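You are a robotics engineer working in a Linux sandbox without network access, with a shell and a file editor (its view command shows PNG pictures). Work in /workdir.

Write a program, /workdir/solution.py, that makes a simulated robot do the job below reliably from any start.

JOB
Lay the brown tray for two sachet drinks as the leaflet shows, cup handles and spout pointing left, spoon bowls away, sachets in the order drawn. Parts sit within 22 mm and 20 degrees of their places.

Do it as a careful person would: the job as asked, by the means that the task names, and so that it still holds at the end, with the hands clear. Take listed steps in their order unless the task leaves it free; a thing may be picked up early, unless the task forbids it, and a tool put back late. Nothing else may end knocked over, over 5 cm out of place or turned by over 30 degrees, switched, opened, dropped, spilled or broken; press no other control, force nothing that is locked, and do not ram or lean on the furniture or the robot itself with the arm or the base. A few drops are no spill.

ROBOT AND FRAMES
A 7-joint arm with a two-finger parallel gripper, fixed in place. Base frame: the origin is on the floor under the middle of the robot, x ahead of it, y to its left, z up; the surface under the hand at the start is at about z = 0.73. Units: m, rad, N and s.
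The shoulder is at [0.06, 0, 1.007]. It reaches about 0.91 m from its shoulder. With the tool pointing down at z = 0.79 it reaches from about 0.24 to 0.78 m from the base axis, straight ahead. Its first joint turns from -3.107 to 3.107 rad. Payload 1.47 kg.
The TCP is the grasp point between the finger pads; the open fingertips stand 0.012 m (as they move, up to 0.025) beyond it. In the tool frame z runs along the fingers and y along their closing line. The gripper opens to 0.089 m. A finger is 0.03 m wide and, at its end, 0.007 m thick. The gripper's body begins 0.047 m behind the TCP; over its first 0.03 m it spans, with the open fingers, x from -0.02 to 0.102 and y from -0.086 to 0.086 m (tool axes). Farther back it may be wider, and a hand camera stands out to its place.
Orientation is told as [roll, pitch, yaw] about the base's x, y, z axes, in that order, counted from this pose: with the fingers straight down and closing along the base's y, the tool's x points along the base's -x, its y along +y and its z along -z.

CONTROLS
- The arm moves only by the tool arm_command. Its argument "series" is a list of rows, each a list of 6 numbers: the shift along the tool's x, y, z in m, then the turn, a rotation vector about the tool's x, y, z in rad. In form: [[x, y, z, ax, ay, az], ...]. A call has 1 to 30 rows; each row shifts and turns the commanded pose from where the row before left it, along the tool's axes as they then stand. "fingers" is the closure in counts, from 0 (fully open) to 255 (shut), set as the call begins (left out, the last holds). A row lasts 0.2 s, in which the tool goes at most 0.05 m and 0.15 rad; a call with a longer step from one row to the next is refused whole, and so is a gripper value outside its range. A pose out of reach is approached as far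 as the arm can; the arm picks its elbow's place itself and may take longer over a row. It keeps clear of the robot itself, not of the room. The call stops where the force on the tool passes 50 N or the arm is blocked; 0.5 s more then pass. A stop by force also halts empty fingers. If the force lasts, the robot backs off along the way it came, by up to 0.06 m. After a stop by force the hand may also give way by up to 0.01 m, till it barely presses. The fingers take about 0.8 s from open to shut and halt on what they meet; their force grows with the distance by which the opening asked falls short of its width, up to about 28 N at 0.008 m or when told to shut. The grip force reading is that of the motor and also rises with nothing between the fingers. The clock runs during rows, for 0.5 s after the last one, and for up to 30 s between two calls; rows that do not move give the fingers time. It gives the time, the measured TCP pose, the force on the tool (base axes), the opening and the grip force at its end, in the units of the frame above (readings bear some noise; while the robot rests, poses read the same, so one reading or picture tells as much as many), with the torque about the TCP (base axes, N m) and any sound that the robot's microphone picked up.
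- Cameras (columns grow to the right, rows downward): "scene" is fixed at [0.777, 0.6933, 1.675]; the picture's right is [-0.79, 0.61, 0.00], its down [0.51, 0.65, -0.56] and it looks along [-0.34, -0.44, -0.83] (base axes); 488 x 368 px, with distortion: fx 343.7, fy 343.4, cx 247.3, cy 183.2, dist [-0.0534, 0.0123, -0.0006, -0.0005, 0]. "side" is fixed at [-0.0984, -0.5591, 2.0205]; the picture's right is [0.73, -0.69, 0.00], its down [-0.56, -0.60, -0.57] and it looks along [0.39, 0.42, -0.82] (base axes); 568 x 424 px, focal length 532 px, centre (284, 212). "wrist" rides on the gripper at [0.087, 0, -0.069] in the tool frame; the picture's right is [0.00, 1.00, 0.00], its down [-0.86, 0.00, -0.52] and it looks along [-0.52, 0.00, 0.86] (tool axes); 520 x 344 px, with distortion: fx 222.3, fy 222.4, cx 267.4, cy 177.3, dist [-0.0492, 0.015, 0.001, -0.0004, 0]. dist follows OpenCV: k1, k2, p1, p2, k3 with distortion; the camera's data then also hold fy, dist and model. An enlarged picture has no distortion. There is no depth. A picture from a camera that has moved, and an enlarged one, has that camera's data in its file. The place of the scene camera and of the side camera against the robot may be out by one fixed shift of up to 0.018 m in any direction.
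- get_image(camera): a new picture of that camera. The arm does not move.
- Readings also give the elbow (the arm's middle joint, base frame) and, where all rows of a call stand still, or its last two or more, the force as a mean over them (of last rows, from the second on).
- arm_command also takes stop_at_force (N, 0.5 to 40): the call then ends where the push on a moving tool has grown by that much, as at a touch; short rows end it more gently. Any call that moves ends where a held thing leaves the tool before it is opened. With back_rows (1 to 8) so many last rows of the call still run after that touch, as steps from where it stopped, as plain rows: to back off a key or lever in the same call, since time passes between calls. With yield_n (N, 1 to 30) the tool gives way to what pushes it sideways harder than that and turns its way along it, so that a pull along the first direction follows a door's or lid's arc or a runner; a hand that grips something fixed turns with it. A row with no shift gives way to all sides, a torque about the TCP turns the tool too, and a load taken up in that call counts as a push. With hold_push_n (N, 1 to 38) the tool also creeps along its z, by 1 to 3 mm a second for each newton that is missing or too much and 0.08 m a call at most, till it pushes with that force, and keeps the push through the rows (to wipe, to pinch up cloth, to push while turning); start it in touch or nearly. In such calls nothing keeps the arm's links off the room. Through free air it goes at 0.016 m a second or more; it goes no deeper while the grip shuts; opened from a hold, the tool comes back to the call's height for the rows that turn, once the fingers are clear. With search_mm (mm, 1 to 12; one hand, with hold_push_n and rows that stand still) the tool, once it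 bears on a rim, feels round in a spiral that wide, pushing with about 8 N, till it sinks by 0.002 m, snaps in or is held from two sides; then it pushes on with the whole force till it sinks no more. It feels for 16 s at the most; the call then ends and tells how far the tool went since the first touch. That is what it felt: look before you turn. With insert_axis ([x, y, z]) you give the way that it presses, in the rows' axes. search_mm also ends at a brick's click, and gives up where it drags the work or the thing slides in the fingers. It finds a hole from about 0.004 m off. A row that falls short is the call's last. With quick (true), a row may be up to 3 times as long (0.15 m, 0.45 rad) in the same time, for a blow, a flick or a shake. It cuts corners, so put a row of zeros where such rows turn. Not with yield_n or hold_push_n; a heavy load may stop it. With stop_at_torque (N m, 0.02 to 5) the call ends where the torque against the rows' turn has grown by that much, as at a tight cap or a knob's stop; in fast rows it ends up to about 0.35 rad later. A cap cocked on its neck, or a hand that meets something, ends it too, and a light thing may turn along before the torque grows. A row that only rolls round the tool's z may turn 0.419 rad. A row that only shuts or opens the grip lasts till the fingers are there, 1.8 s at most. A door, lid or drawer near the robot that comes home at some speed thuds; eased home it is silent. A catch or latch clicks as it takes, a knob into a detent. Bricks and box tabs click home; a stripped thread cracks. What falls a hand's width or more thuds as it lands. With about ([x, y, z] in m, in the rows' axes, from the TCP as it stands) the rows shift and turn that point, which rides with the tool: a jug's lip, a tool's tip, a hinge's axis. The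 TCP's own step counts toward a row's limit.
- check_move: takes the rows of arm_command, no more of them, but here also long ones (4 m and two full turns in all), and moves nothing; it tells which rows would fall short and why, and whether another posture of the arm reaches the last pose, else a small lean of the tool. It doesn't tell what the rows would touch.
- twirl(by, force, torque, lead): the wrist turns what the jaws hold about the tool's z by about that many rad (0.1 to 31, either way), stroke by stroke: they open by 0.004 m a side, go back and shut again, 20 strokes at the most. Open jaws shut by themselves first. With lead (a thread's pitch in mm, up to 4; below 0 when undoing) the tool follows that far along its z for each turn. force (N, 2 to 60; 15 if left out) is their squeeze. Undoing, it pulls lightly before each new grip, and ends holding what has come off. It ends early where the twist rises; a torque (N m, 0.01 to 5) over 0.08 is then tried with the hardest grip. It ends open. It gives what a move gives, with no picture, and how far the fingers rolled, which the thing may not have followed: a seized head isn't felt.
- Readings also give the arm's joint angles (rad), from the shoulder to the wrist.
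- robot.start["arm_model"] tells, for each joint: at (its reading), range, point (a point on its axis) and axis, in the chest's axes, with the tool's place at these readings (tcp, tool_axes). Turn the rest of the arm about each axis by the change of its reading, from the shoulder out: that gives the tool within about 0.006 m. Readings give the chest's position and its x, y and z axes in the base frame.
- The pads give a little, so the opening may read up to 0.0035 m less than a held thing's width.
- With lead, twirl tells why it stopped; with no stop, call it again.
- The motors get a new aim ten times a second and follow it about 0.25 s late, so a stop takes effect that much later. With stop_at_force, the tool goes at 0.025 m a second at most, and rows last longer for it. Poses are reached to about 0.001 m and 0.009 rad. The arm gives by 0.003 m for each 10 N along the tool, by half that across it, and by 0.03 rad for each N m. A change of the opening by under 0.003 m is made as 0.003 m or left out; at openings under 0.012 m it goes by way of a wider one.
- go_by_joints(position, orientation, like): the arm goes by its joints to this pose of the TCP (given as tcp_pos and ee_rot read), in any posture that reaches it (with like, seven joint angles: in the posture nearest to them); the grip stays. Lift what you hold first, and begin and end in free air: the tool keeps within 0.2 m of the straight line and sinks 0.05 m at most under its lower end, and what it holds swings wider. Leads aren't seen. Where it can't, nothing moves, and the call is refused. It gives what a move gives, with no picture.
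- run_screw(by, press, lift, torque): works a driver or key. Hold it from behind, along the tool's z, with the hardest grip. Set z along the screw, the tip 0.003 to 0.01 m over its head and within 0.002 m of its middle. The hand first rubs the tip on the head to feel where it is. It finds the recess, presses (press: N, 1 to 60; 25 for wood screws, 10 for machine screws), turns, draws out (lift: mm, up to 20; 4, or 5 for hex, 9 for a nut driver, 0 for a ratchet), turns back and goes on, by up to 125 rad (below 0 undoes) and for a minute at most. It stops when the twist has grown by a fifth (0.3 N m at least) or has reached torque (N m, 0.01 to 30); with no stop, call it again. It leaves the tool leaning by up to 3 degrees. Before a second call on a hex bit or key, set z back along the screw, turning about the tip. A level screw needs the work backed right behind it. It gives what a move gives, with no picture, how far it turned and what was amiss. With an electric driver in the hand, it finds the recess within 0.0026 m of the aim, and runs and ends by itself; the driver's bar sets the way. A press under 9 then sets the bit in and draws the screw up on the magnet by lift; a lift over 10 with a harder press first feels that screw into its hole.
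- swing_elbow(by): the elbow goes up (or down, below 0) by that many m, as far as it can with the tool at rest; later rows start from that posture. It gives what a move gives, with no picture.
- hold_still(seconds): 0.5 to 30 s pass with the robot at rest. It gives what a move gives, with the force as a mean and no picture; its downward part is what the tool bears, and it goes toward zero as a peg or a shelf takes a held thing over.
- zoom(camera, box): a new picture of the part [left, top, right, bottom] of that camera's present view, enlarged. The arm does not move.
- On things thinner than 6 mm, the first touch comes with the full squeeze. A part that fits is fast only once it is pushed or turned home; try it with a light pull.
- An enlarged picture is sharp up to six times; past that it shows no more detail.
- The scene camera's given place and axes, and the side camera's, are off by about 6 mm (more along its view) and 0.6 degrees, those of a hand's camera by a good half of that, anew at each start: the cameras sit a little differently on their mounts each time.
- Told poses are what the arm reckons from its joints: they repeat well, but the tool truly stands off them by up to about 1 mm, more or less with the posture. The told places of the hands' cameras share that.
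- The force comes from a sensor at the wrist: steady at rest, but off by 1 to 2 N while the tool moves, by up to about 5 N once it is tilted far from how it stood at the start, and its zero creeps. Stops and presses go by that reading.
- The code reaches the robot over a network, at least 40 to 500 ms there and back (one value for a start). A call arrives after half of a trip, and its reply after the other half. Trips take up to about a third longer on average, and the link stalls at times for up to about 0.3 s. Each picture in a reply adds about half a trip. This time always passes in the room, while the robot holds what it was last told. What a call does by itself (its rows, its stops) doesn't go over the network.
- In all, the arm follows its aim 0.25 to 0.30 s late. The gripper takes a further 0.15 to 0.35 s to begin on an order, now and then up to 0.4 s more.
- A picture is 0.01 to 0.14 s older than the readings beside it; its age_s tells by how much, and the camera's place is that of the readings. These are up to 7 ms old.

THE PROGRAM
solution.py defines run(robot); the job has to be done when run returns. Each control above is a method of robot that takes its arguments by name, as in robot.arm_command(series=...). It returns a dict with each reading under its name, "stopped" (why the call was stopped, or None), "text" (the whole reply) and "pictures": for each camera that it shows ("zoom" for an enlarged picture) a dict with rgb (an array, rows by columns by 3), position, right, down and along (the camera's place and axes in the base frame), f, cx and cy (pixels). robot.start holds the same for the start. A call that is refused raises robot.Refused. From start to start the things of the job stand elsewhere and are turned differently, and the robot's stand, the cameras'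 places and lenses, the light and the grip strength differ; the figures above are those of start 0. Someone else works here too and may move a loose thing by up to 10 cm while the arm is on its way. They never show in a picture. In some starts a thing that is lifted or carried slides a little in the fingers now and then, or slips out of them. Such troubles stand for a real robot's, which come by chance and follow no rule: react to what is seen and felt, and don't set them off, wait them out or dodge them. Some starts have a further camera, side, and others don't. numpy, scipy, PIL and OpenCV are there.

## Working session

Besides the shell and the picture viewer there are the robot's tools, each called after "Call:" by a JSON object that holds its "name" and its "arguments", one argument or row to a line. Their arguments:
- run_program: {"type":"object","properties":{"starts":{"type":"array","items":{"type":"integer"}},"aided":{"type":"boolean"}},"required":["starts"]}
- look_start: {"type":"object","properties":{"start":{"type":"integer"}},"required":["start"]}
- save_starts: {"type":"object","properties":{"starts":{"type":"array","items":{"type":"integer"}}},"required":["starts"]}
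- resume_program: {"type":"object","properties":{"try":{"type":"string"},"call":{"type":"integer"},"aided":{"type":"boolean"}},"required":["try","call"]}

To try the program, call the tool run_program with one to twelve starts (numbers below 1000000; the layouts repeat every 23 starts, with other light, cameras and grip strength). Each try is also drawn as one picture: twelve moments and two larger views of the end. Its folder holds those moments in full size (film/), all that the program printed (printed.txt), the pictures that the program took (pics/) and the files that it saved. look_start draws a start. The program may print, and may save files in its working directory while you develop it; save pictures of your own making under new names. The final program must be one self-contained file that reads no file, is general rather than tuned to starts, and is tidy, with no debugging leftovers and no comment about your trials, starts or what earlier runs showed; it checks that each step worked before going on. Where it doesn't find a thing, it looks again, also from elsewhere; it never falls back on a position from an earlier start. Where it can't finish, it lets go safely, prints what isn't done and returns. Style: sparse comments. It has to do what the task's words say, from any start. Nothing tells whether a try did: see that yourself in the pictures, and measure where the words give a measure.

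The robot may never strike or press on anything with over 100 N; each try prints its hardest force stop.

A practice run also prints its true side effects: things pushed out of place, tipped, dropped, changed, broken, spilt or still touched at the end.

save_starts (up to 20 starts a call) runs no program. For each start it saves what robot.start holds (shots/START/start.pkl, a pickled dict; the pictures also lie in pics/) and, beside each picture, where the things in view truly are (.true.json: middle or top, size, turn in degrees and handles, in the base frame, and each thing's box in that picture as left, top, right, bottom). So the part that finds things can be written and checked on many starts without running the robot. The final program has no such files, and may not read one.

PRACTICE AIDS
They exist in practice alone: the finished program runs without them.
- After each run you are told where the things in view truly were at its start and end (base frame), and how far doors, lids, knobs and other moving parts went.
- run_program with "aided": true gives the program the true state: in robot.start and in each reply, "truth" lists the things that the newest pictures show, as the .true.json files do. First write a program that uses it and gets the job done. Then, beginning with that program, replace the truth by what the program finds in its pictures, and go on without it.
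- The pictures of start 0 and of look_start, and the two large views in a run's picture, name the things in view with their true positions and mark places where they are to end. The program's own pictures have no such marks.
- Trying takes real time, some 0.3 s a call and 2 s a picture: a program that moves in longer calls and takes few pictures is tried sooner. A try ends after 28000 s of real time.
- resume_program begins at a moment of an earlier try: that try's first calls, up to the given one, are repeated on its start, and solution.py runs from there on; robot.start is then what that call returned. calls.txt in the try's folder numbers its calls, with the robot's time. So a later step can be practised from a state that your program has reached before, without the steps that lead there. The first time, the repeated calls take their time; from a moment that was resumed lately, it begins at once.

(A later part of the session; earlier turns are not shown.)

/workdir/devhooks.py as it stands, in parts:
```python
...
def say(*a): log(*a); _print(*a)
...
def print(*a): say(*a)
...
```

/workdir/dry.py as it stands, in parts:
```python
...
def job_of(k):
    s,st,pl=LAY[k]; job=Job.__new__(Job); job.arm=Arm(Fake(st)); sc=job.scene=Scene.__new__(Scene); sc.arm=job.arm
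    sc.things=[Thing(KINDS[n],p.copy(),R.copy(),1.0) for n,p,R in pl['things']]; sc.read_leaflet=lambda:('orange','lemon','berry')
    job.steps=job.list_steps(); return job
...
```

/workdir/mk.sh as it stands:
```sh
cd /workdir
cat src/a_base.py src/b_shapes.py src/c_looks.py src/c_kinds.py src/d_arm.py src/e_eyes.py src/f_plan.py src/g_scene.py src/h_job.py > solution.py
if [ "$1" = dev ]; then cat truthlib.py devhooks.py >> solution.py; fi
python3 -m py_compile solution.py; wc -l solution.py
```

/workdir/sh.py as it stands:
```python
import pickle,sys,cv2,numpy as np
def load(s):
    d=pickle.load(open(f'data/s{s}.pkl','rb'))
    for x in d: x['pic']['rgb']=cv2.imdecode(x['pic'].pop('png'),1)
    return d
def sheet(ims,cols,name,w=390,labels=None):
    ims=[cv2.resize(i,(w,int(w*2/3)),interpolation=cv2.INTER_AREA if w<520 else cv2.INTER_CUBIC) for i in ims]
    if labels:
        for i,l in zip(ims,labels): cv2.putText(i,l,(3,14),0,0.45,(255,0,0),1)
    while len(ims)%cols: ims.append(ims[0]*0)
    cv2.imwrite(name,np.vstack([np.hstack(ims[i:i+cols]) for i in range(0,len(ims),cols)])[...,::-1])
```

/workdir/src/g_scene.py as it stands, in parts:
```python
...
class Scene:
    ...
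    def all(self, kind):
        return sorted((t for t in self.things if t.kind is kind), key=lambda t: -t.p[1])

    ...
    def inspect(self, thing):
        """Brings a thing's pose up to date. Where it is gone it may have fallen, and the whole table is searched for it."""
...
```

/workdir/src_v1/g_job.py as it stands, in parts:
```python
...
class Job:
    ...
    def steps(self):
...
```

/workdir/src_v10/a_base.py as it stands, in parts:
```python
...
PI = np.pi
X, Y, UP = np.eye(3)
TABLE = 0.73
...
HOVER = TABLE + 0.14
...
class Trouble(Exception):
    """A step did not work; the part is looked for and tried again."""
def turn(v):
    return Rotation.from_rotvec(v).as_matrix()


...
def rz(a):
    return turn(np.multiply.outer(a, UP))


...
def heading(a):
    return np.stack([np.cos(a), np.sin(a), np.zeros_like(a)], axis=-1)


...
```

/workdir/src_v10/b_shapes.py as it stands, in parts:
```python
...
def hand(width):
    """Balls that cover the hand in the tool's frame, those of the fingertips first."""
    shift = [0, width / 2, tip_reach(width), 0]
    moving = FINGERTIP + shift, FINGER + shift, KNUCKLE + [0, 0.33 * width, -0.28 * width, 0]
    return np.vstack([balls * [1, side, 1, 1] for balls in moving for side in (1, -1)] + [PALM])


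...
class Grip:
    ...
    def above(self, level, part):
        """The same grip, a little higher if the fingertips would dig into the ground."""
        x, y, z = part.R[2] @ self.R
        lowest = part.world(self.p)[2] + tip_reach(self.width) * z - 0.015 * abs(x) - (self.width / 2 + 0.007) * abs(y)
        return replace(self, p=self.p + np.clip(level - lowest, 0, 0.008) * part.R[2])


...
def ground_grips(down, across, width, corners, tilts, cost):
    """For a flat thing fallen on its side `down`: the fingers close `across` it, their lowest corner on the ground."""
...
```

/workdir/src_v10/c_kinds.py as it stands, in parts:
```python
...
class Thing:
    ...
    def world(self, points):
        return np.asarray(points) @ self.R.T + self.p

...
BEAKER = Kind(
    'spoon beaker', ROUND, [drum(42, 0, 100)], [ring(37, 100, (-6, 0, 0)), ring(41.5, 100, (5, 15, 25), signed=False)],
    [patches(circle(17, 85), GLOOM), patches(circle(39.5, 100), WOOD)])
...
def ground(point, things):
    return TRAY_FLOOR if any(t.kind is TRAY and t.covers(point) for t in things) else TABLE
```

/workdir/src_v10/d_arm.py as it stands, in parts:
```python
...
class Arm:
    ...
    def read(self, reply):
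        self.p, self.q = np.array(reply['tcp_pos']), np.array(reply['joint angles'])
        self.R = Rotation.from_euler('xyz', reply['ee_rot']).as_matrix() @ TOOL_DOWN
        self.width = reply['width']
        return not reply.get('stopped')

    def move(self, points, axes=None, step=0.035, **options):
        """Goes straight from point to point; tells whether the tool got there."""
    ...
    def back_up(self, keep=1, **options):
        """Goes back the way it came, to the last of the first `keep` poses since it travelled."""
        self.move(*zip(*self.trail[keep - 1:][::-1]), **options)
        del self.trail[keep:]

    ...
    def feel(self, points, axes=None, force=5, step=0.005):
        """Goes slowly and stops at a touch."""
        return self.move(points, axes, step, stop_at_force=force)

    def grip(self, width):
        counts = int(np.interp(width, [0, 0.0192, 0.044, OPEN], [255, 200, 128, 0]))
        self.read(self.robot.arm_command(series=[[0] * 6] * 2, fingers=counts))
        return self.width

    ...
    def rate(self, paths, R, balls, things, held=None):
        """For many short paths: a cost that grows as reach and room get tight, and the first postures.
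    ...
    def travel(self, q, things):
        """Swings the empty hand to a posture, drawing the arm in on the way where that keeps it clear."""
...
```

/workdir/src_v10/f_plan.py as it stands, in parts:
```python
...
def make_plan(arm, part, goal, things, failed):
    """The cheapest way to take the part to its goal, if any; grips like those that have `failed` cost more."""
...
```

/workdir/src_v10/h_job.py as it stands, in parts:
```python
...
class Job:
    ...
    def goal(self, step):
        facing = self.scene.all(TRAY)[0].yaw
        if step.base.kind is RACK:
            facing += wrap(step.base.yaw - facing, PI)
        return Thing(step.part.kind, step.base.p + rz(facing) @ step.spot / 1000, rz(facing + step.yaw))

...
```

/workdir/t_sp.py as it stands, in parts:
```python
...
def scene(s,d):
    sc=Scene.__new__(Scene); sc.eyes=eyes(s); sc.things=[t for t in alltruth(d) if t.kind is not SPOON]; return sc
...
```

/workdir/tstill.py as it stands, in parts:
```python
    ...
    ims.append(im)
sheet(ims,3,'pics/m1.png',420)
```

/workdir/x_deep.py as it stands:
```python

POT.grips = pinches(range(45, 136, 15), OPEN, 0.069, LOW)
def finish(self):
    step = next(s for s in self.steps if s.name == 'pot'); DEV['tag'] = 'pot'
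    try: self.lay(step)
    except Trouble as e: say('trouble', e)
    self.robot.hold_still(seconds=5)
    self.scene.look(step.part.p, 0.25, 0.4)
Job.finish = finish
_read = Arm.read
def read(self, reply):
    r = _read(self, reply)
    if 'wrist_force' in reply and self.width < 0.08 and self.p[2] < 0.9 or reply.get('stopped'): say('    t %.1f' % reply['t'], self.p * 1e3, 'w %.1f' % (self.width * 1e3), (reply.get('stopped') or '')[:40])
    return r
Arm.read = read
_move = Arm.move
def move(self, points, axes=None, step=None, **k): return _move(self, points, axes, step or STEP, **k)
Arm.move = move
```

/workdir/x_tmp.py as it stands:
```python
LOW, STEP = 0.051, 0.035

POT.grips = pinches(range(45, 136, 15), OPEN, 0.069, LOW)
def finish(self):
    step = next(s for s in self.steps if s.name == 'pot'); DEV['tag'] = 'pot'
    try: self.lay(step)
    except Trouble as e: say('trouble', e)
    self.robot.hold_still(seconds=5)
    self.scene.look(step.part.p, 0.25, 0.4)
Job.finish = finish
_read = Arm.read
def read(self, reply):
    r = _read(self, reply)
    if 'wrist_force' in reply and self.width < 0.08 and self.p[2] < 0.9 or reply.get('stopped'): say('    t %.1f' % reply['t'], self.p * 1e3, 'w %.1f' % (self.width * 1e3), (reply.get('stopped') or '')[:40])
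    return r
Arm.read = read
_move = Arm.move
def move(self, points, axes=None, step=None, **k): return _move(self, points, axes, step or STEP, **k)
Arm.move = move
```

View /workdir/runs/070_start838/film.png

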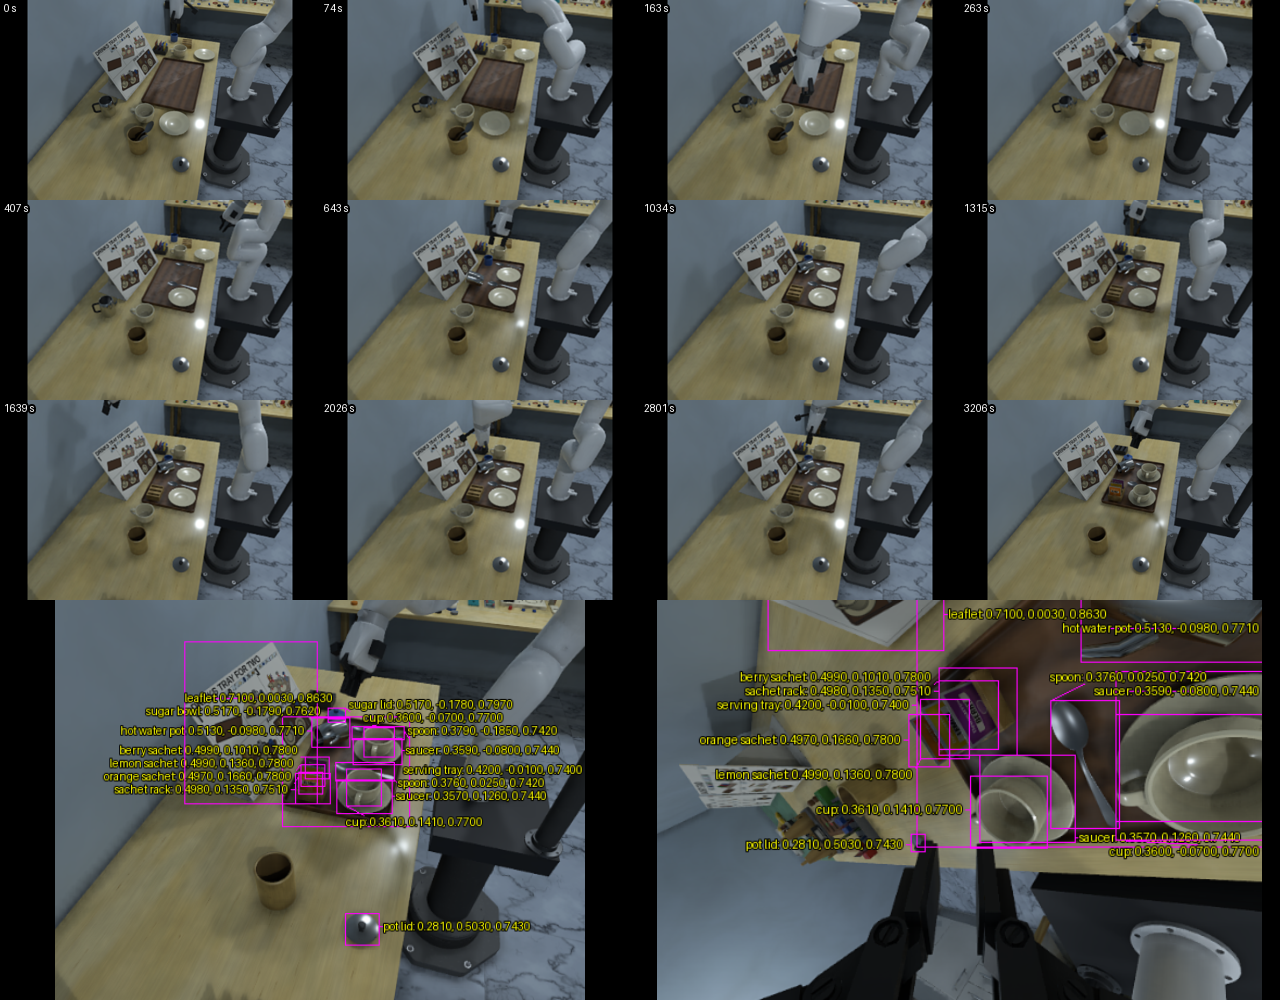

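View /workdir/runs/070_start841/film.png

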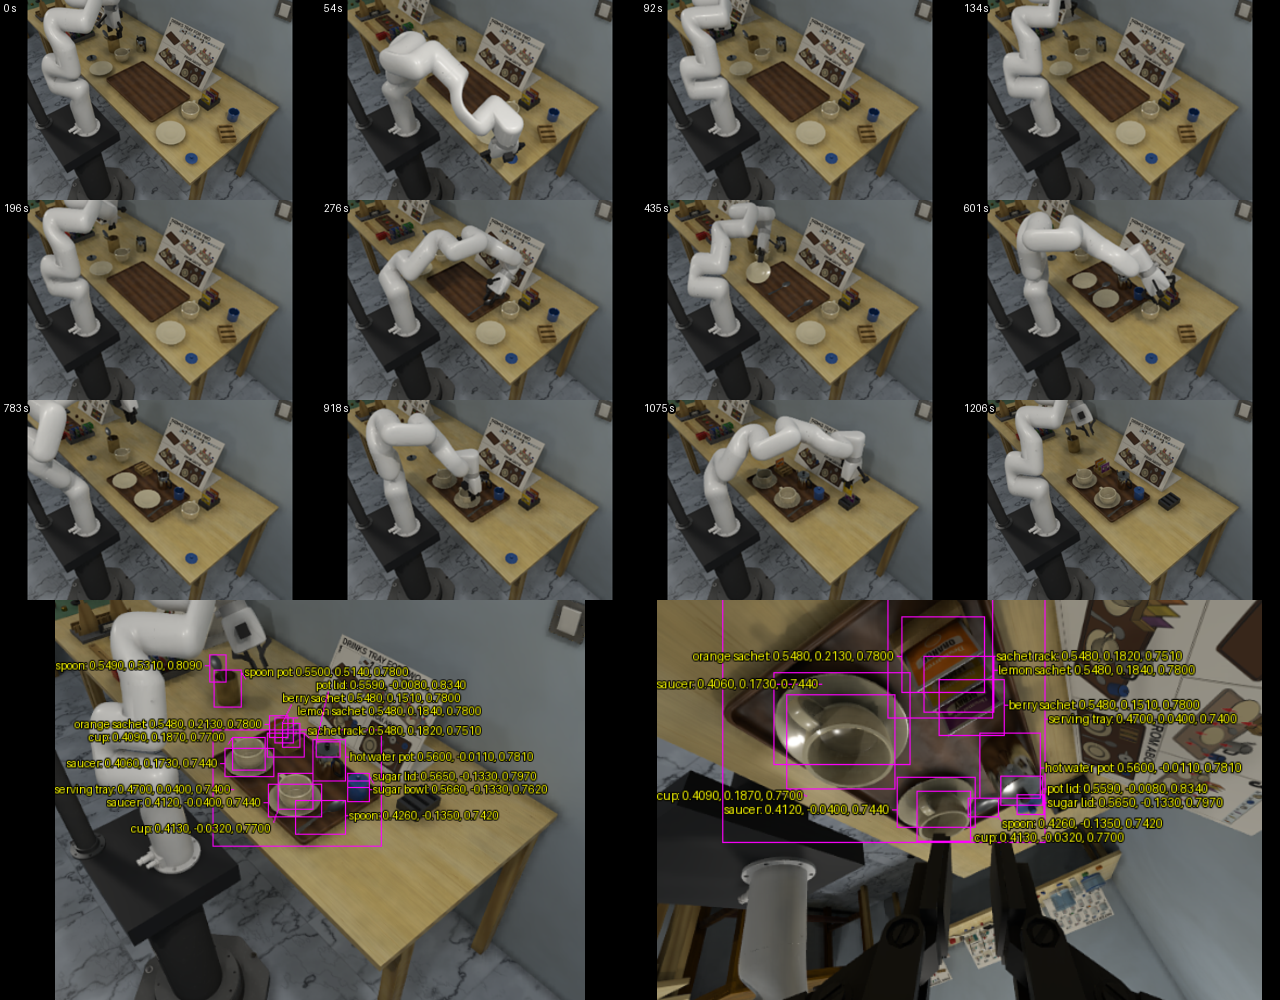

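```bash
cd /workdir; cat mkr.py; cat mkx.sh; sed -n 148,215p runs/070_start841/calls.txt | awk '{printf "%s %s %s; ", $1,$2,substr($4,1,3)}'; echo; echo; sed -n 250,345p runs/070_start838/calls.txt | awk '{printf "%s %s %s; ", $1,$2,substr($4,1,3)}'; ls runs/070_start838/pics | grep png | sed -n 95,125p | tr '\n' ' '
```

```text
"""usage: mkr.py RUN SHOT [PLAN]: dev build that resumes with the scene as it was at that fit; with PLAN, the part is already gripped"""
import sys,os,pickle,base64,numpy as np
os.system('sh mk.sh dev')
D=pickle.load(open(f'runs/{sys.argv[1]}/shots.pkl','rb')); f=D['shots'][int(sys.argv[2])]['fit']
things=list(f['things']); things[f['me']]=(f['kind'],*f['fit'][:2])
blob=dict(start=D['start'],things=things,first=D['plans'][0]['things'],mount=f['mount'],table=f['table'],plan=D['plans'][int(sys.argv[3])] if sys.argv[3:] else None)
open('solution.py','a').write(f'''
import base64
BLOB = pickle.loads(base64.b64decode({base64.b64encode(pickle.dumps(blob))!r}))
KINDS = {{k.name: k for k in (TRAY, LEAFLET, BEAKER, HOLDER, SPOON, SAUCER, CUP, POT, POT_LID, BOWL, BOWL_LID, RACK, *SACHETS.values())}}
_spy = Spy.__init__
def spy(s, r):
    _spy(s, r)
    for k in ('arm_model', 'chest position'): s.start[k] = BLOB['start'][k]
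Spy.__init__ = spy
def prepare(self):
    sc = self.scene; sc.things = [Thing(KINDS[n], p, R, 1.0) for n, p, R in BLOB['first']]
    sc.eyes.mount, sc.eyes.table = BLOB['mount'], BLOB['table']; sc.read_leaflet = lambda: ('orange', 'lemon', 'berry')
    self.steps = self.list_steps(); self.spots = [t.p + 0.005 * UP * (t.kind is TRAY) for t in sc.things if t.kind in (TRAY, SAUCER, CUP)]
    for t, (n, p, R) in zip(sc.things, BLOB['things']): t.p, t.R = p, R
    if pl := BLOB['plan']:
        part = sc.things[pl['me']]; goal = Thing(part.kind, *pl['goal']); q = self.arm.q; self.arm.q = pl['q']
        plan = make_plan(self.arm, part, goal, sc.things, []); self.arm.q = q
        self.arm.trail = [(p, plan.R) for p in (plan.approach[0], *plan.approach[2:])]
        try: self.bring(part, plan, goal); sc.inspect(part)
        except Trouble as e: say('resumed:', e)
Job.prepare = prepare
''')
if os.environ.get('EXTRA'): open('solution.py','a').write(open(os.environ['EXTRA']).read())
(echo "LOW, STEP = $3, $4"; cat x_deep.py) > x_tmp.py; EXTRA=x_tmp.py python3 mkr.py $1 $2
148 252.0 arm; 149 255.6 go_; 150 262.3 arm; 151 264.0 arm; 152 265.7 arm; 153 270.4 arm; 154 273.3 arm; 155 276.2 arm; 156 277.7 arm; 157 278.6 arm; 158 280.7 arm; 159 283.2 go_; 160 283.4 zoo; 161 285.1 go_; 162 285.2 zoo; 163 287.8 go_; 164 288.0 zoo; 165 290.6 go_; 166 290.7 zoo; 167 293.2 go_; 168 293.4 zoo; 169 295.0 go_; 170 295.1 zoo; 171 296.9 go_; 172 297.1 zoo; 173 299.3 go_; 174 299.4 zoo; 175 303.6 arm; 176 306.4 go_; 177 310.3 arm; 178 312.4 arm; 179 315.1 arm; 180 319.8 arm; 181 324.7 arm; 182 329.6 arm; 183 333.8 arm; 184 334.9 arm; 185 336.6 arm; 186 338.1 arm; 187 339.9 go_; 188 340.0 zoo; 189 342.0 go_; 190 342.2 zoo; 191 345.3 go_; 192 345.5 zoo; 193 347.6 go_; 194 347.7 zoo; 195 357.1 go_;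 196 357.2 zoo; 197 359.0 go_; 198 359.1 zoo; 199 361.6 arm; 200 363.8 go_; 201 370.3 arm; 202 372.0 arm; 203 373.5 arm; 204 377.0 arm; 205 379.6 go_; 206 379.7 zoo; 207 382.1 go_; 208 382.2 zoo; 209 385.3 go_; 210 385.4 zoo; 211 387.2 go_; 212 387.3 zoo; 213 389.5 arm; 214 390.8 go_; 215 397.3 arm; 

250 488.1 arm; 251 489.9 go_; 252 490.2 zoo; 253 492.2 go_; 254 492.5 zoo; 255 495.1 go_; 256 495.4 zoo; 257 497.6 go_; 258 497.9 zoo; 259 500.7 go_; 260 501.0 zoo; 261 502.9 go_; 262 503.3 zoo; 263 505.9 arm; 264 507.4 go_; 265 508.9 go_; 266 513.8 arm; 267 514.2 zoo; 268 516.8 arm; 269 519.1 arm; 270 522.5 arm; 271 523.8 arm; 272 526.0 arm; 273 527.7 arm; 274 530.1 go_; 275 530.4 zoo; 276 532.5 go_; 277 532.9 zoo; 278 535.6 go_; 279 535.9 zoo; 280 537.9 go_; 281 538.2 zoo; 282 555.0 go_; 283 555.4 zoo; 284 557.3 go_; 285 557.6 zoo; 286 575.2 arm; 287 579.5 go_; 288 586.4 arm; 289 588.7 arm; 290 590.9 arm; 291 595.8 arm; 292 598.1 arm; 293 603.5 arm; 294 609.6 arm; 295 611.2 arm; 296 614.9 arm; 297 618.6 go_; 298 618.9 zoo; 299 621.0 go_; 300 621.3 zoo; 301 623.6 go_; 302 624.0 zoo; 303 625.9 go_; 304 626.2 zoo; 305 641.1 go_; 306 641.5 zoo; 307 643.5 go_; 308 643.9 zoo; 309 660.6 arm; 310 664.9 go_; 311 671.7 arm; 312 674.2 arm; 313 677.3 arm; 314 682.1 arm; 315 684.2 arm; 316 685.9 arm; 317 687.5 arm; 318 689.6 arm; 319 691.2 arm; 320 693.8 go_; 321 694.1 zoo; 322 696.2 go_; 323 696.6 zoo; 324 698.9 go_; 325 699.2 zoo; 326 701.1 go_; 327 701.4 zoo; 328 716.5 go_; 329 716.8 zoo; 330 718.7 go_; 331 719.1 zoo; 332 734.7 go_; 333 735.0 zoo; 334 737.2 go_; 335 737.5 zoo; 336 740.1 go_; 337 740.4 zoo; 338 742.4 go_; 339 742.7 zoo; 340 767.5 go_; 341 767.9 zoo; 342 769.8 go_; 343 770.2 zoo; 344 797.3 go_; 345 797.6 zoo; 174_zoom.png 177_zoom.png 179_zoom.png 181_zoom.png 183_zoom.png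 185_zoom.png 204_zoom.png 206_zoom.png 208_zoom.png 210_zoom.png 213_zoom.png 215_zoom.png 220_zoom.png 235_zoom.png 237_zoom.png 239_zoom.png 241_zoom.png 243_zoom.png 245_zoom.png 251_zoom.png 265_zoom.png 267_zoom.png 269_zoom.png 271_zoom.png 274_zoom.png 276_zoom.png 280_zoom.png 291_zoom.png 293_zoom.png 295_zoom.png 297_zoom.png 
```

```bash
cd /workdir; cat > vp.py <<'EOF'
import sys,glob,cv2,numpy as np
from sh import *
run=sys.argv[1]; lo,hi=int(sys.argv[2]),int(sys.argv[3]); ims=[]
for f in sorted(glob.glob(f'runs/{run}/pics/*_zoom.png')):
    n=int(f.split('/')[-1].split('_')[0])
    if lo<=n<=hi:
        im=cv2.imread(f)[...,::-1]; im=np.uint8(255*(im/max(1,np.percentile(im,99.5))).clip(0,1)**0.8).copy()
        cv2.putText(im,str(n),(5,25),0,0.9,(255,0,0),2); ims.append(im)
sheet(ims[:16],4,'pics/m1.png',320)
EOF
ls runs/070_start841/pics | grep png | sed -n 60,100p | tr '\n' ' '; python3 vp.py 070_start841 140 215
```

```text
137_zoom.png 139_zoom.png 141_zoom.png 143_zoom.png 145_zoom.png 164_zoom.png 166_zoom.png 168_zoom.png 170_zoom.png 173_zoom.png 175_zoom.png 190_zoom.png 192_zoom.png 194_zoom.png 196_zoom.png 199_zoom.png 201_zoom.png 203_zoom.png 205_zoom.png 221_zoom.png 223_zoom.png 225_zoom.png 228_zoom.png 230_zoom.png 232_zoom.png 241_zoom.png 243_zoom.png 245_zoom.png 247_zoom.png 256_zoom.png 258_zoom.png 260_zoom.png 263_zoom.png 268_zoom.png 282_zoom.png 284_zoom.png 286_zoom.png 288_zoom.png 291_zoom.png 293_zoom.png 298_zoom.png 
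```

View /workdir/pics/m1.png

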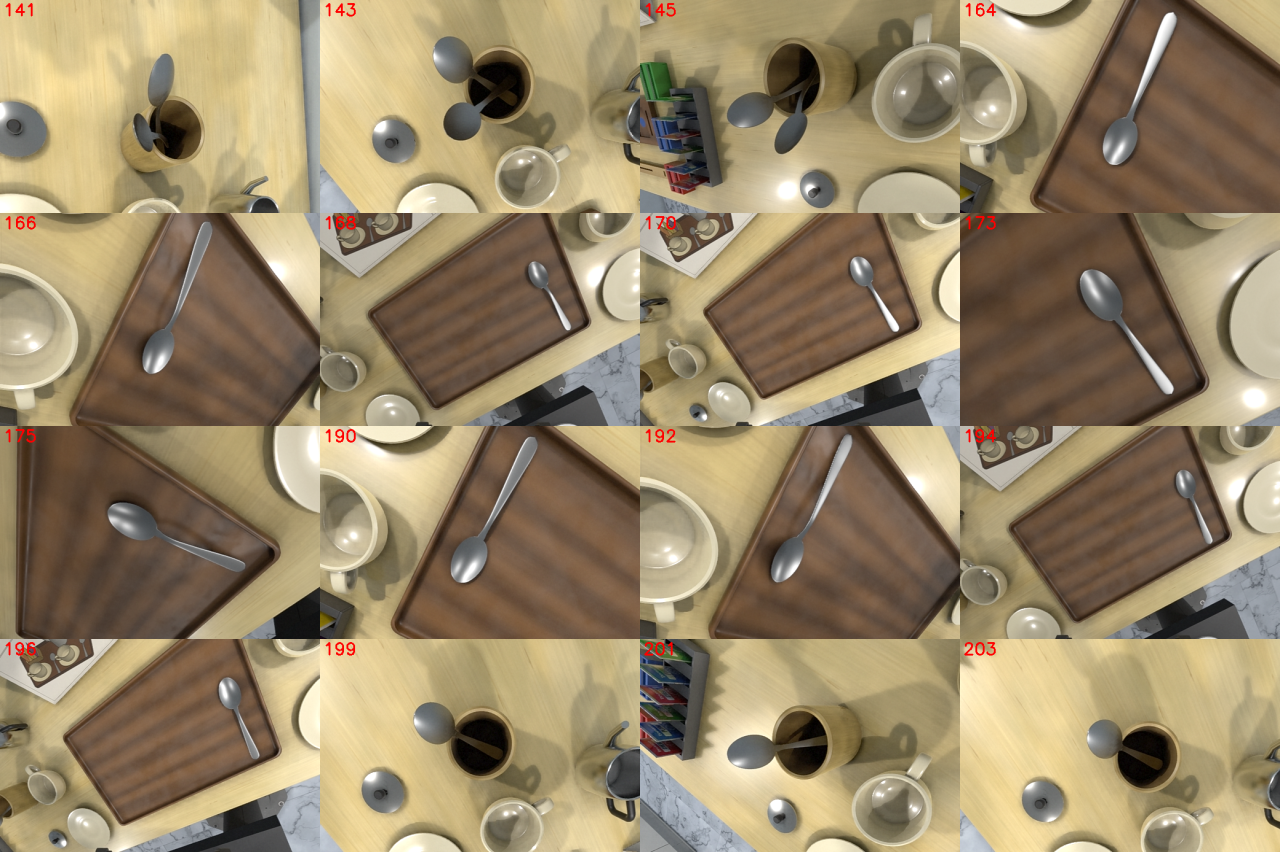

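```bash
cd /workdir; python3 vp.py 070_start841 204 290; sed -n 215,262p runs/070_start841/calls.txt | awk '{printf "%s %s %s; ", $1,$2,substr($4,1,3)}'; cat runs/070_start841/pics/221_zoom.json | head -c 600
```

```text
215 397.3 arm; 216 399.0 arm; 217 400.5 arm; 218 404.0 arm; 219 405.7 go_; 220 405.9 zoo; 221 408.2 go_; 222 408.4 zoo; 223 410.6 go_; 224 410.8 zoo; 225 412.5 go_; 226 412.6 zoo; 227 415.7 arm; 228 417.7 go_; 229 422.1 arm; 230 426.1 arm; 231 426.3 zoo; 232 427.9 arm; 233 430.0 arm; 234 431.7 arm; 235 433.5 arm; 236 435.2 arm; 237 436.9 arm; 238 438.4 arm; 239 443.3 arm; 240 445.2 arm; 241 446.8 arm; 242 449.2 arm; 243 451.4 go_; 244 451.6 zoo; 245 453.4 go_; 246 453.6 zoo; 247 455.5 go_; 248 455.7 zoo; 249 457.4 go_; 250 457.6 zoo; 251 459.9 go_; 252 460.1 zoo; 253 461.8 go_; 254 461.9 zoo; 255 464.1 arm; 256 466.9 go_; 257 471.1 arm; 258 475.2 arm; 259 475.4 zoo; 260 477.0 arm; 261 479.3 arm; 262 481.0 arm; {"position": [0.4713, 0.0406, 1.2991], "right": [0.502, 0.8649, -0.0002], "down": [0.816, -0.4737, 0.3313], "along": [0.2864, -0.1665, -0.9436], "f": 356.0, "cx": 261.9, "cy": 297.9, "age_s": 0.078}
```

View /workdir/pics/m1.png

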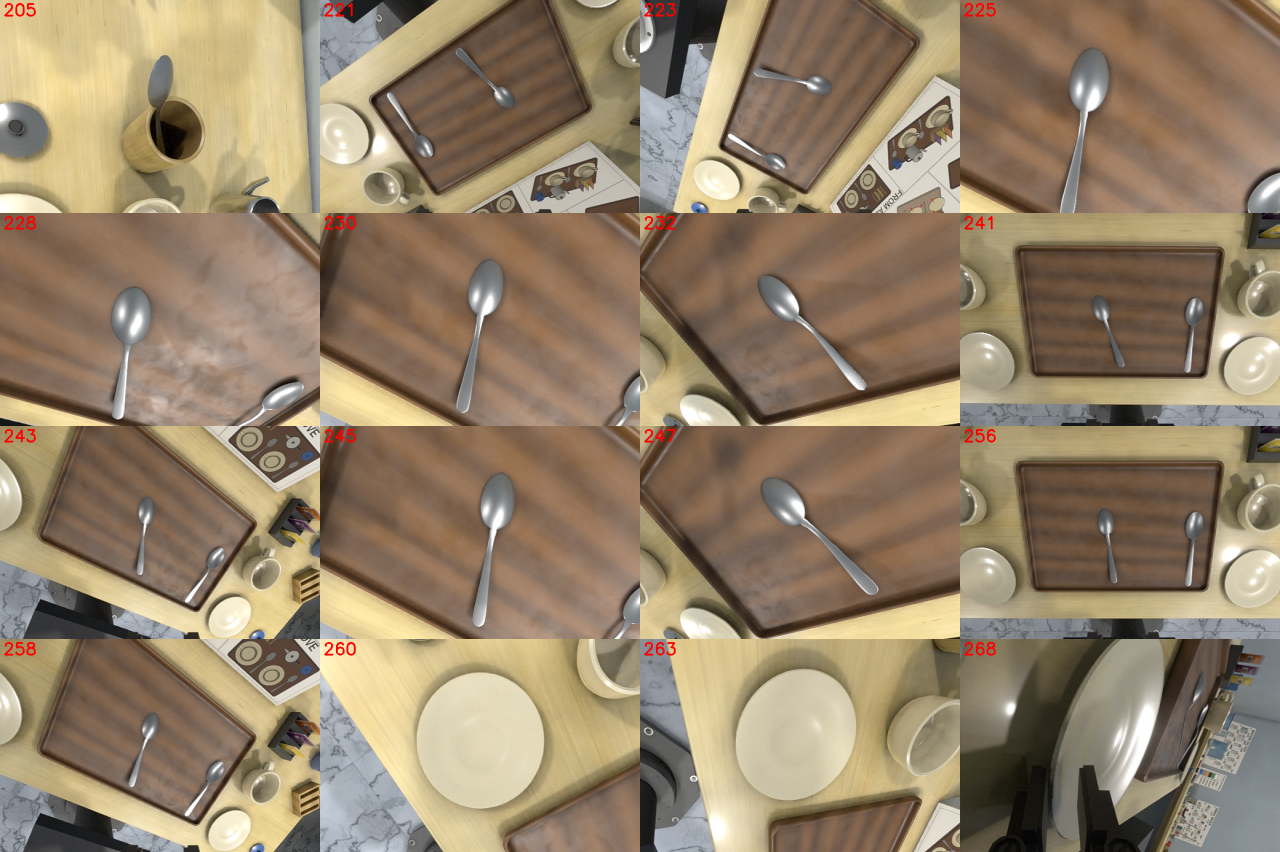

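```bash
cd /workdir; ls runs/070_start841/pics | grep png | sed -n 101,200p | sed 's/_zoom.png//' | tr '\n' ' '; python3 vp.py 070_start841 425 520
```

```text
312 314 316 318 321 323 327 339 341 343 345 347 349 354 364 366 368 370 372 374 379 391 393 395 397 399 401 409 411 414 416 432 434 436 438 440 442 444 446 448 450 452 454 457 459 461 463 465 467 469 471 473 475 477 479 481 483 485 487 490 492 494 496 498 500 502 504 506 508 510 512 514 516 518 520 522 524 527 529 531 533 537 547 549 551 553 556 558 564 566 568 570 572 574 578 589 591 593 595 597 
```

View /workdir/pics/m1.png

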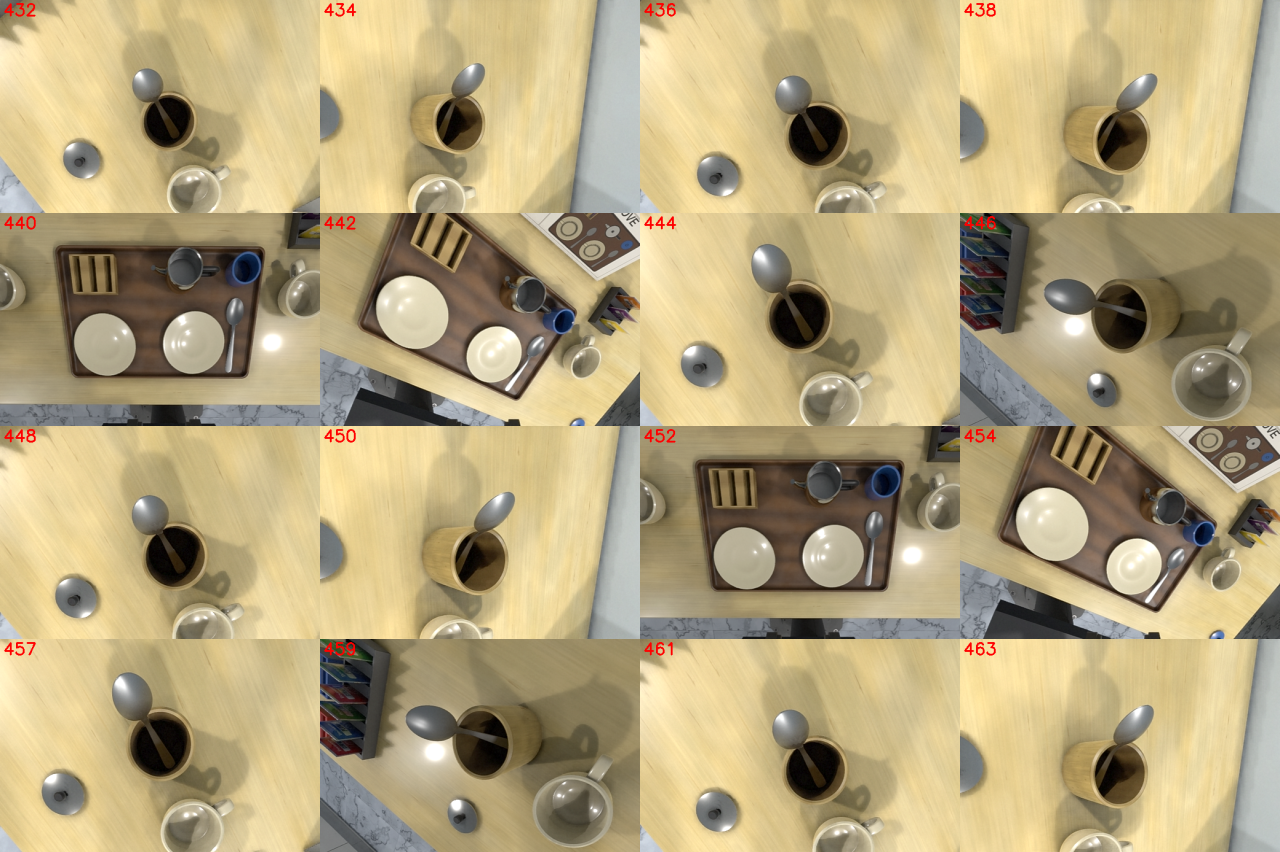

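```bash
cd /workdir; cat > x_sp.py <<'EOF'

_prep = Job.prepare
def prep(self):
    _prep(self); st = self.steps[1]; st.part.p = self.goal(st).p * [1, 1, 0] + TABLE * UP; st.part.fallen = True; st.part.score = 0; st.troubles = 1
    self.steps = self.steps[:2]
Job.prepare = prep
EOF
EXTRA=x_sp.py python3 mkr.py 071_start841 68
```

```text
1385 solution.py
```

Call:
{"name": "resume_program", "arguments": {
  "try": "070_start841",
  "call": 186,
  "aided": true
}}

```text
start 841: the program ran to its end; ended at 534 s after 103 calls; force stops 0; side effects: none; picture: runs/072_start841/film.png
truly, at the start (base frame, m): serving tray middle [0.47, 0.04, 0.74], turned -90.0 degrees; saucer middle [0.362, 0.377, 0.739], turned -84.0 degrees; cup middle [0.544, 0.387, 0.76], turned 6.0 degrees; spoon middle [0.533, 0.507, 0.809], turned -171.0 degrees; saucer middle [0.357, -0.298, 0.739], turned -96.0 degrees; cup middle [0.529, -0.264, 0.76], turned 25.0 degrees; spoon middle [0.54, 0.526, 0.809], turned 127.0 degrees; sachet rack middle [0.562, -0.483, 0.746], turned -37.0 degrees; orange sachet middle [0.696, -0.275, 0.775], turned -90.0 degrees; lemon sachet middle [0.632, -0.275, 0.775], turned -90.0 degrees; berry sachet middle [0.664, -0.275, 0.775], turned -90.0 degrees; hot water pot middle [0.695, 0.386, 0.776], turned -102.0 degrees; pot lid middle [0.377, 0.529, 0.744], turned -36.0 degrees; sugar bowl middle [0.673, -0.432, 0.757], turned 63.0 degrees; sugar lid middle [0.333, -0.467, 0.743], turned 73.0 degrees; spoon pot middle [0.55, 0.512, 0.78], turned -105.0 degrees
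truly, at the end (base frame, m): serving tray middle [0.47, 0.04, 0.74], turned -90.0 degrees; saucer middle [0.362, 0.377, 0.739], turned -84.0 degrees; cup middle [0.544, 0.387, 0.76], turned 6.0 degrees; spoon middle [0.426, -0.135, 0.742], turned 0.0 degrees; saucer middle [0.357, -0.298, 0.739], turned -96.0 degrees; cup middle [0.529, -0.264, 0.76], turned 25.0 degrees; spoon middle [0.428, 0.072, 0.742], turned 1.0 degrees; sachet rack middle [0.562, -0.483, 0.746], turned -37.0 degrees; orange sachet middle [0.696, -0.275, 0.775], turned -90.0 degrees; lemon sachet middle [0.632, -0.275, 0.775], turned -90.0 degrees; berry sachet middle [0.664, -0.275, 0.775], turned -90.0 degrees; hot water pot middle [0.695, 0.386, 0.776], turned -102.0 degrees; pot lid middle [0.377, 0.529, 0.744], turned -36.0 degrees; sugar bowl middle [0.673, -0.432, 0.757], turned 63.0 degrees; sugar lid middle [0.333, -0.467, 0.743], turned 73.0 degrees; leaflet middle [0.787, 0.028, 0.863], turned -88.0 degrees
truly, parts that move: light switch rocker turns from -7 (shut) to 7 (open) degrees: 7 at the start, 7 to 7 on the way, 7 at the end
left spoon: the grip missed
left spoon: the grip missed
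   stop left spoon [ 13.7 438.6 109.6] yaw 176 tilt 54 False
The tray is laid.
t 534 calls 102 pics 32 cpu 21 real 87
```

```bash
cd /workdir; cut -c1-200 runs/072_start841/log.txt
```

```text
   0 #0 LAY left spoon
 344 #4   fit[1] tray 0.68 at [470.8  39.4 730. ] moved [-0.1  0.7  0. ] yaw 0 tilt 0 err [ 0.8 -0.6  0. ] yaw 0 truetilt 0 cpu 0.2
 349 #8   fit[3] spoon 0.65 at [485.8  95.4 737.7] moved [ 1.1 22.6  7.7] yaw 18 tilt 174 err [ 0.9 -1.2 -6.3] yaw -1 truetilt 176 cpu 6.4
 360 #12   fit[5] spoon 0.73 at [485.5  95.8 736. ] moved [-0.3  0.4 -1.7] yaw 18 tilt 174 err [ 0.6 -0.8 -8. ] yaw -1 truetilt 176 cpu 0.1
 360 #12    no plan [484.8  72.8 745. ] cpu 0.1
 360 #12    plan[1] tilt 6 open 21 cost 8.0 skew 0.0 h 0.93 cpu 0.3
 372 #16    shut 0.0
 376 #18 left spoon: the grip missed
 376 #18 LAY left spoon
 380 #22   fit[7] tray 0.78 at [470.9  40.1 730. ] moved [-0.   1.4  0. ] yaw 0 tilt 0 err [0.9 0.1 0. ] yaw 0 truetilt 0 cpu 0.2
 384 #26   fit[9] spoon 0.72 at [486.7  93.9 736.8] moved [ 1.2 -1.9  0.8] yaw 16 tilt 174 err [ 1.2 -1.8 -7.2] yaw -1 truetilt 176 cpu 0.2
 384 #26    no plan [484.8  72.8 745. ] cpu 0.0
 384 #26    plan[3] tilt 6 open 21 cost 8.0 skew 0.0 h 0.93 cpu 0.2
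 396 #30       stopped stopped in row 2: the held thing left the tool; the commanded pose is now the measured one w 0.0
 396 #30    shut 0.0
 401 #32 left spoon: the grip missed
 401 #32 LAY left spoon
 405 #36   fit[11] tray 0.79 at [471.7  40.3 730. ] moved [0.8 1.7 0. ] yaw 0 tilt 0 err [1.7 0.3 0. ] yaw 0 truetilt 0 cpu 0.2
 409 #40   fit[13] spoon 0.74 at [490.5  84.9 737.8] moved [ 3.8 -9.   1. ] yaw 29 tilt 172 err [ 0.2  0.1 -6.2] yaw 1 truetilt 176 cpu 0.3
 409 #40    no plan [484.8  72.8 745. ] cpu 0.1
 409 #40    plan[5] tilt 8 open 21 cost 8.0 skew 0.0 h 0.95 cpu 0.5
 421 #44    shut 9.6
 438 #49    set [1.1 0.  0.1] w 9.6
 450 #57   fit[15] spoon 0.57 at [498.4 511.9 853.1] moved [-18.4   0.6 -64.8] yaw 177 tilt 54 err [ 1.4 -0.6 -1.8] yaw 1 truetilt 50 cpu 5.0
 460 #61   fit[17] spoon 0.60 at [498.4 511.3 854.6] moved [ 0.  -0.5  1.5] yaw 177 tilt 54 err [ 1.5 -1.1 -0.4] yaw 1 truetilt 50 cpu 0.1
 460 #61    stop left spoon [ 13.7 438.6 109.6] yaw 176 tilt 54 False
 460 #61 LAY left spoon
 464 #65   fit[19] tray 0.80 at [470.9  40.9 730. ] moved [-0.   2.2  0. ] yaw -0 tilt 0 err [0.9 0.9 0. ] yaw -0 truetilt 0 cpu 0.2
 469 #69   fit[21] spoon beaker 0.46 at [549.6 512.3 730. ] moved [0.7 1.  0. ] yaw 0 tilt 0 err [-0.4 -1.7  0. ] yaw 0 truetilt 0 cpu 0.1
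 474 #73   fit[23] spoon 0.61 at [498.3 511.5 854. ] moved [-0.1  0.1 -0.6] yaw 176 tilt 54 err [ 1.3 -1.  -1. ] yaw 0 truetilt 50 cpu 0.1
 474 #73    plan[6] tilt 4 open 50 cost 0.0 skew 0 h 0.99 cpu 2.0
 486 #77    shut 38.1
 512 #84    set [-0.3  0.5 -0.3] w 38.1
 519 #90   fit[25] spoon 0.69 at [486.6  73.1 745. ] moved [1.8 0.3 0. ] yaw 1 tilt 9 err [ 1.7  0.1 -0.7] yaw 0 truetilt 7 cpu 0.1
 519 #90    end left spoon [1.8 0.3 0. ] yaw 1 tilt 9 True
 524 #94   fit[27] tray 0.60 at [470.3  38.5 730. ] moved [-0.6 -0.2  0. ] yaw 0 tilt 0 err [ 0.3 -1.5  0. ] yaw 0 truetilt 0 cpu 0.2
 529 #98   fit[29] spoon 0.75 at [ 485.  -135.3  744.2] moved [-3.5  3.3 -0.1] yaw 0 tilt 4 err [ 2.1 -0.3 -1.5] yaw 0 truetilt 7 cpu 0.2
 534 #102   fit[31] spoon 0.69 at [486.4  72.8 744.7] moved [-0.1 -0.2 -0.3] yaw 1 tilt 9 err [ 1.5 -0.2 -1. ] yaw 0 truetilt 7 cpu 0.2
 534 #102 The tray is laid.
 534 #102 t 534 calls 102 pics 32 cpu 21 real 87
```

```bash
cd /workdir; cat > x_sp2.py <<'EOF'

_prep = Job.prepare
def prep(self):
    _prep(self); st = self.steps[1]; part = st.part; part.p = self.goal(st).p * [1, 1, 0] + TABLE * UP; part.fallen = True; part.score = 0
    sc, arm = self.scene, self.arm
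    for x, dig, tilt in [(-80, 0, 0), (-80, 1.5, 0), (-95, 0, 0), (-65, 1.5, 0), (-80, 0, -20), (-80, 1.5, -20), (-80, 0, -35), (-80, 1.5, -35), (-80, 0, 20), (-80, 1.5, 20), (-65, 1.5, -35), (-65, 0, -35), (-80, 0, 0), (-65, 0, 0), (-65, 1.5, 0), (-65, 0, 0)]:
        sc.inspect(part)
        gs = [g.above(ground(part.p, sc.things) - dig / 1000, part) for g in ground_grips(UP, Y, 0.011, [(x, 0, 11)], (tilt,), 8)]
        R = part.R @ np.array([g.R for g in gs]); spots = part.world([g.p for g in gs]); out = spots + np.array([g.back for g in gs]) @ part.R.T
        hover = out + np.maximum(0.03, HOVER - out[:, 2:]) * UP
        ap = np.stack([hover, (hover + out) / 2, out + 0.015 * UP, out, spots], axis=1)
        c, q = arm.rate(ap, R, np.array([hand(g.opening) for g in gs]), sc.things, part); i = c.argmin()
        if not np.isfinite(c[i]): say(x, dig, tilt, 'unreachable'); continue
        arm.grip(gs[i].opening); arm.travel(q[i], sc.things); ok = arm.feel(ap[i, 2:], [R[i]] * 3, step=0.004)
        off = (arm.p - ap[i, -1]) * 1e3; w = arm.grip(0); arm.move([arm.p + 0.004 * UP], step=0.004); w2 = arm.width
        arm.move([arm.p - 0.003 * UP], step=0.004)
        say(x, dig, tilt, 'arrived', ok, off, 'shut %.1f %.1f' % (w * 1e3, w2 * 1e3), 'spoon tilt %.0f' % np.degrees(np.arccos(part.R[2, 2])))
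        arm.grip(gs[i].opening); arm.back_up(step=0.01)
    raise Trouble('end')
Job.prepare = prep
EOF
EXTRA=x_sp2.py python3 mkr.py 071_start841 68
```

```text
1385 solution.py
```

Call:
{"name": "resume_program", "arguments": {
  "try": "070_start841",
  "call": 186,
  "aided": true
}}

```text
start 841: the program ran to its end; ended at 716 s after 197 calls; force stops 0; side effects: none; picture: runs/073_start841/film.png
truly, at the start (base frame, m): serving tray middle [0.47, 0.04, 0.74], turned -90.0 degrees; saucer middle [0.362, 0.377, 0.739], turned -84.0 degrees; cup middle [0.544, 0.387, 0.76], turned 6.0 degrees; spoon middle [0.533, 0.507, 0.809], turned -171.0 degrees; saucer middle [0.357, -0.298, 0.739], turned -96.0 degrees; cup middle [0.529, -0.264, 0.76], turned 25.0 degrees; spoon middle [0.54, 0.526, 0.809], turned 127.0 degrees; sachet rack middle [0.562, -0.483, 0.746], turned -37.0 degrees; orange sachet middle [0.696, -0.275, 0.775], turned -90.0 degrees; lemon sachet middle [0.632, -0.275, 0.775], turned -90.0 degrees; berry sachet middle [0.664, -0.275, 0.775], turned -90.0 degrees; hot water pot middle [0.695, 0.386, 0.776], turned -102.0 degrees; pot lid middle [0.377, 0.529, 0.744], turned -36.0 degrees; sugar bowl middle [0.673, -0.432, 0.757], turned 63.0 degrees; sugar lid middle [0.333, -0.467, 0.743], turned 73.0 degrees; spoon pot middle [0.55, 0.512, 0.78], turned -105.0 degrees
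truly, at the end (base frame, m): serving tray middle [0.47, 0.04, 0.74], turned -90.0 degrees; saucer middle [0.362, 0.377, 0.739], turned -84.0 degrees; cup middle [0.544, 0.387, 0.76], turned 6.0 degrees; spoon middle [0.426, -0.135, 0.742], turned 0.0 degrees; saucer middle [0.357, -0.298, 0.739], turned -96.0 degrees; cup middle [0.529, -0.264, 0.76], turned 25.0 degrees; spoon middle [0.424, 0.08, 0.742], turned 15.0 degrees; sachet rack middle [0.562, -0.483, 0.746], turned -37.0 degrees; orange sachet middle [0.696, -0.275, 0.775], turned -90.0 degrees; lemon sachet middle [0.632, -0.275, 0.775], turned -90.0 degrees; berry sachet middle [0.664, -0.275, 0.775], turned -90.0 degrees; hot water pot middle [0.695, 0.386, 0.776], turned -102.0 degrees; pot lid middle [0.377, 0.529, 0.744], turned -36.0 degrees; sugar bowl middle [0.673, -0.432, 0.757], turned 63.0 degrees; sugar lid middle [0.333, -0.467, 0.743], turned 73.0 degrees; leaflet middle [0.787, 0.028, 0.863], turned -88.0 degrees
-80 0 0 arrived True [-0.3  0.3  0.2] shut 11.2 11.2 spoon tilt 174
-80 1.5 0 arrived True [ 0.4 -0.7  1.6] shut 11.2 11.2 spoon tilt 174
-95 0 0 arrived True [-0.  -0.3 -0.1] shut 13.1 13.1 spoon tilt 174
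-65 1.5 0 arrived True [-0.1  1.3  1.7] shut 9.3 9.3 spoon tilt 174
-80 0 -20 arrived True [-0.8 -1.4  0.4] shut 11.5 11.5 spoon tilt 174
-80 1.5 -20 arrived False [1.2 0.3 1.7] shut 10.9 10.9 spoon tilt 173
-80 0 -35 arrived True [1.3 0.6 0.2] shut 9.9 9.9 spoon tilt 172
-80 1.5 -35 arrived False [ 0.9 -0.1  1.7] shut 9.9 9.9 spoon tilt 172
-80 0 20 arrived True [-0.4 -1.   0.6] shut 9.6 9.6 spoon tilt 171
-80 1.5 20 arrived False [1.  0.6 1.9] shut 9.6 9.6 spoon tilt 171
-65 1.5 -35 arrived False [ 2.  -0.6  1.8] shut 0.0 0.0 spoon tilt 171
-65 0 -35 arrived True [ 0.4 -0.4  0.3] shut 0.0 0.0 spoon tilt 172
-80 0 0 arrived False [0.7 0.7 0. ] shut 11.2 11.2 spoon tilt 174
-65 0 0 arrived True [-0.   0.1  0.2] shut 9.6 9.6 spoon tilt 174
-65 1.5 0 arrived False [ 0.9 -0.8  1.7] shut 9.3 9.3 spoon tilt 172
-65 0 0 arrived True [-0.6  1.2  1.2] shut 9.3 9.3 spoon tilt 174
Not finished: end
t 716 calls 196 pics 34 cpu 15 real 128
```

```bash
cd /workdir; cat > tsp3.py <<'EOF'
src=open('dry.py').read().split("if __name__")[0]; exec(src)
for k in map(int,sys.argv[1:]):
    out=[]
    for done in (4,7,14):
      for si in (0,1):
        job=job_of(k)
        for i,st in enumerate(job.steps[:done]):
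            if i!=si: g=job.goal(st); st.part.p,st.part.R=g.p,g.R
        st=job.steps[si]; b=job.scene.all(BEAKER)[0]; r=''
        for roll in (0,PI):
            for yaw in (PI,PI/2,-PI/2,0):
                st.part.p=b.p+0.052*heading(yaw)+0.125*UP; st.part.R=rz(yaw)@turn(-0.96*Y)@turn(roll*X)
                r+='.X'[make_plan(job.arm,st.part,job.goal(st),job.scene.things,[]) is None]
            r+=' '
        out.append(r)
    print(k,'|'.join(out),flush=True)
EOF
export OMP_NUM_THREADS=1; (python3 tsp3.py 0 3 6 13 > o1.txt &); python3 tsp3.py 11 14 18 20 > o2.txt; sleep 15; cat o1.txt o2.txt
```

```text
0 .... .X.X |.... .X.X |.... .X.X |.... .X.X |.... .X.X |.... .X.X 
3 .... ...X |.... ...X |.... .X.X |.... .X.X |.... .X.X |.... .X.X 
6 .... .X.X |.... .X.X |.... .X.X |.... .X.X |.... .X.X |.... .X.X 
13 .... .X.X |.... .X.X |.... .X.X |.... .X.X |.... .X.X |.... .X.X 
11 .... .... |.... .... |.... .X.X |.... .X.X |.... .X.X |.... .X.X 
14 .... ...X |.... ...X |.... .X.X |.... .X.X |.... .X.X |.... .X.X 
18 .... .X.X |.... .X.X |.... .X.X |.... .X.X |.... .X.X |.... .X.X 
20 .... .X.X |.... .X.X |.... .X.X |.... .X.X |.... .X.X |.... .X.X 
```

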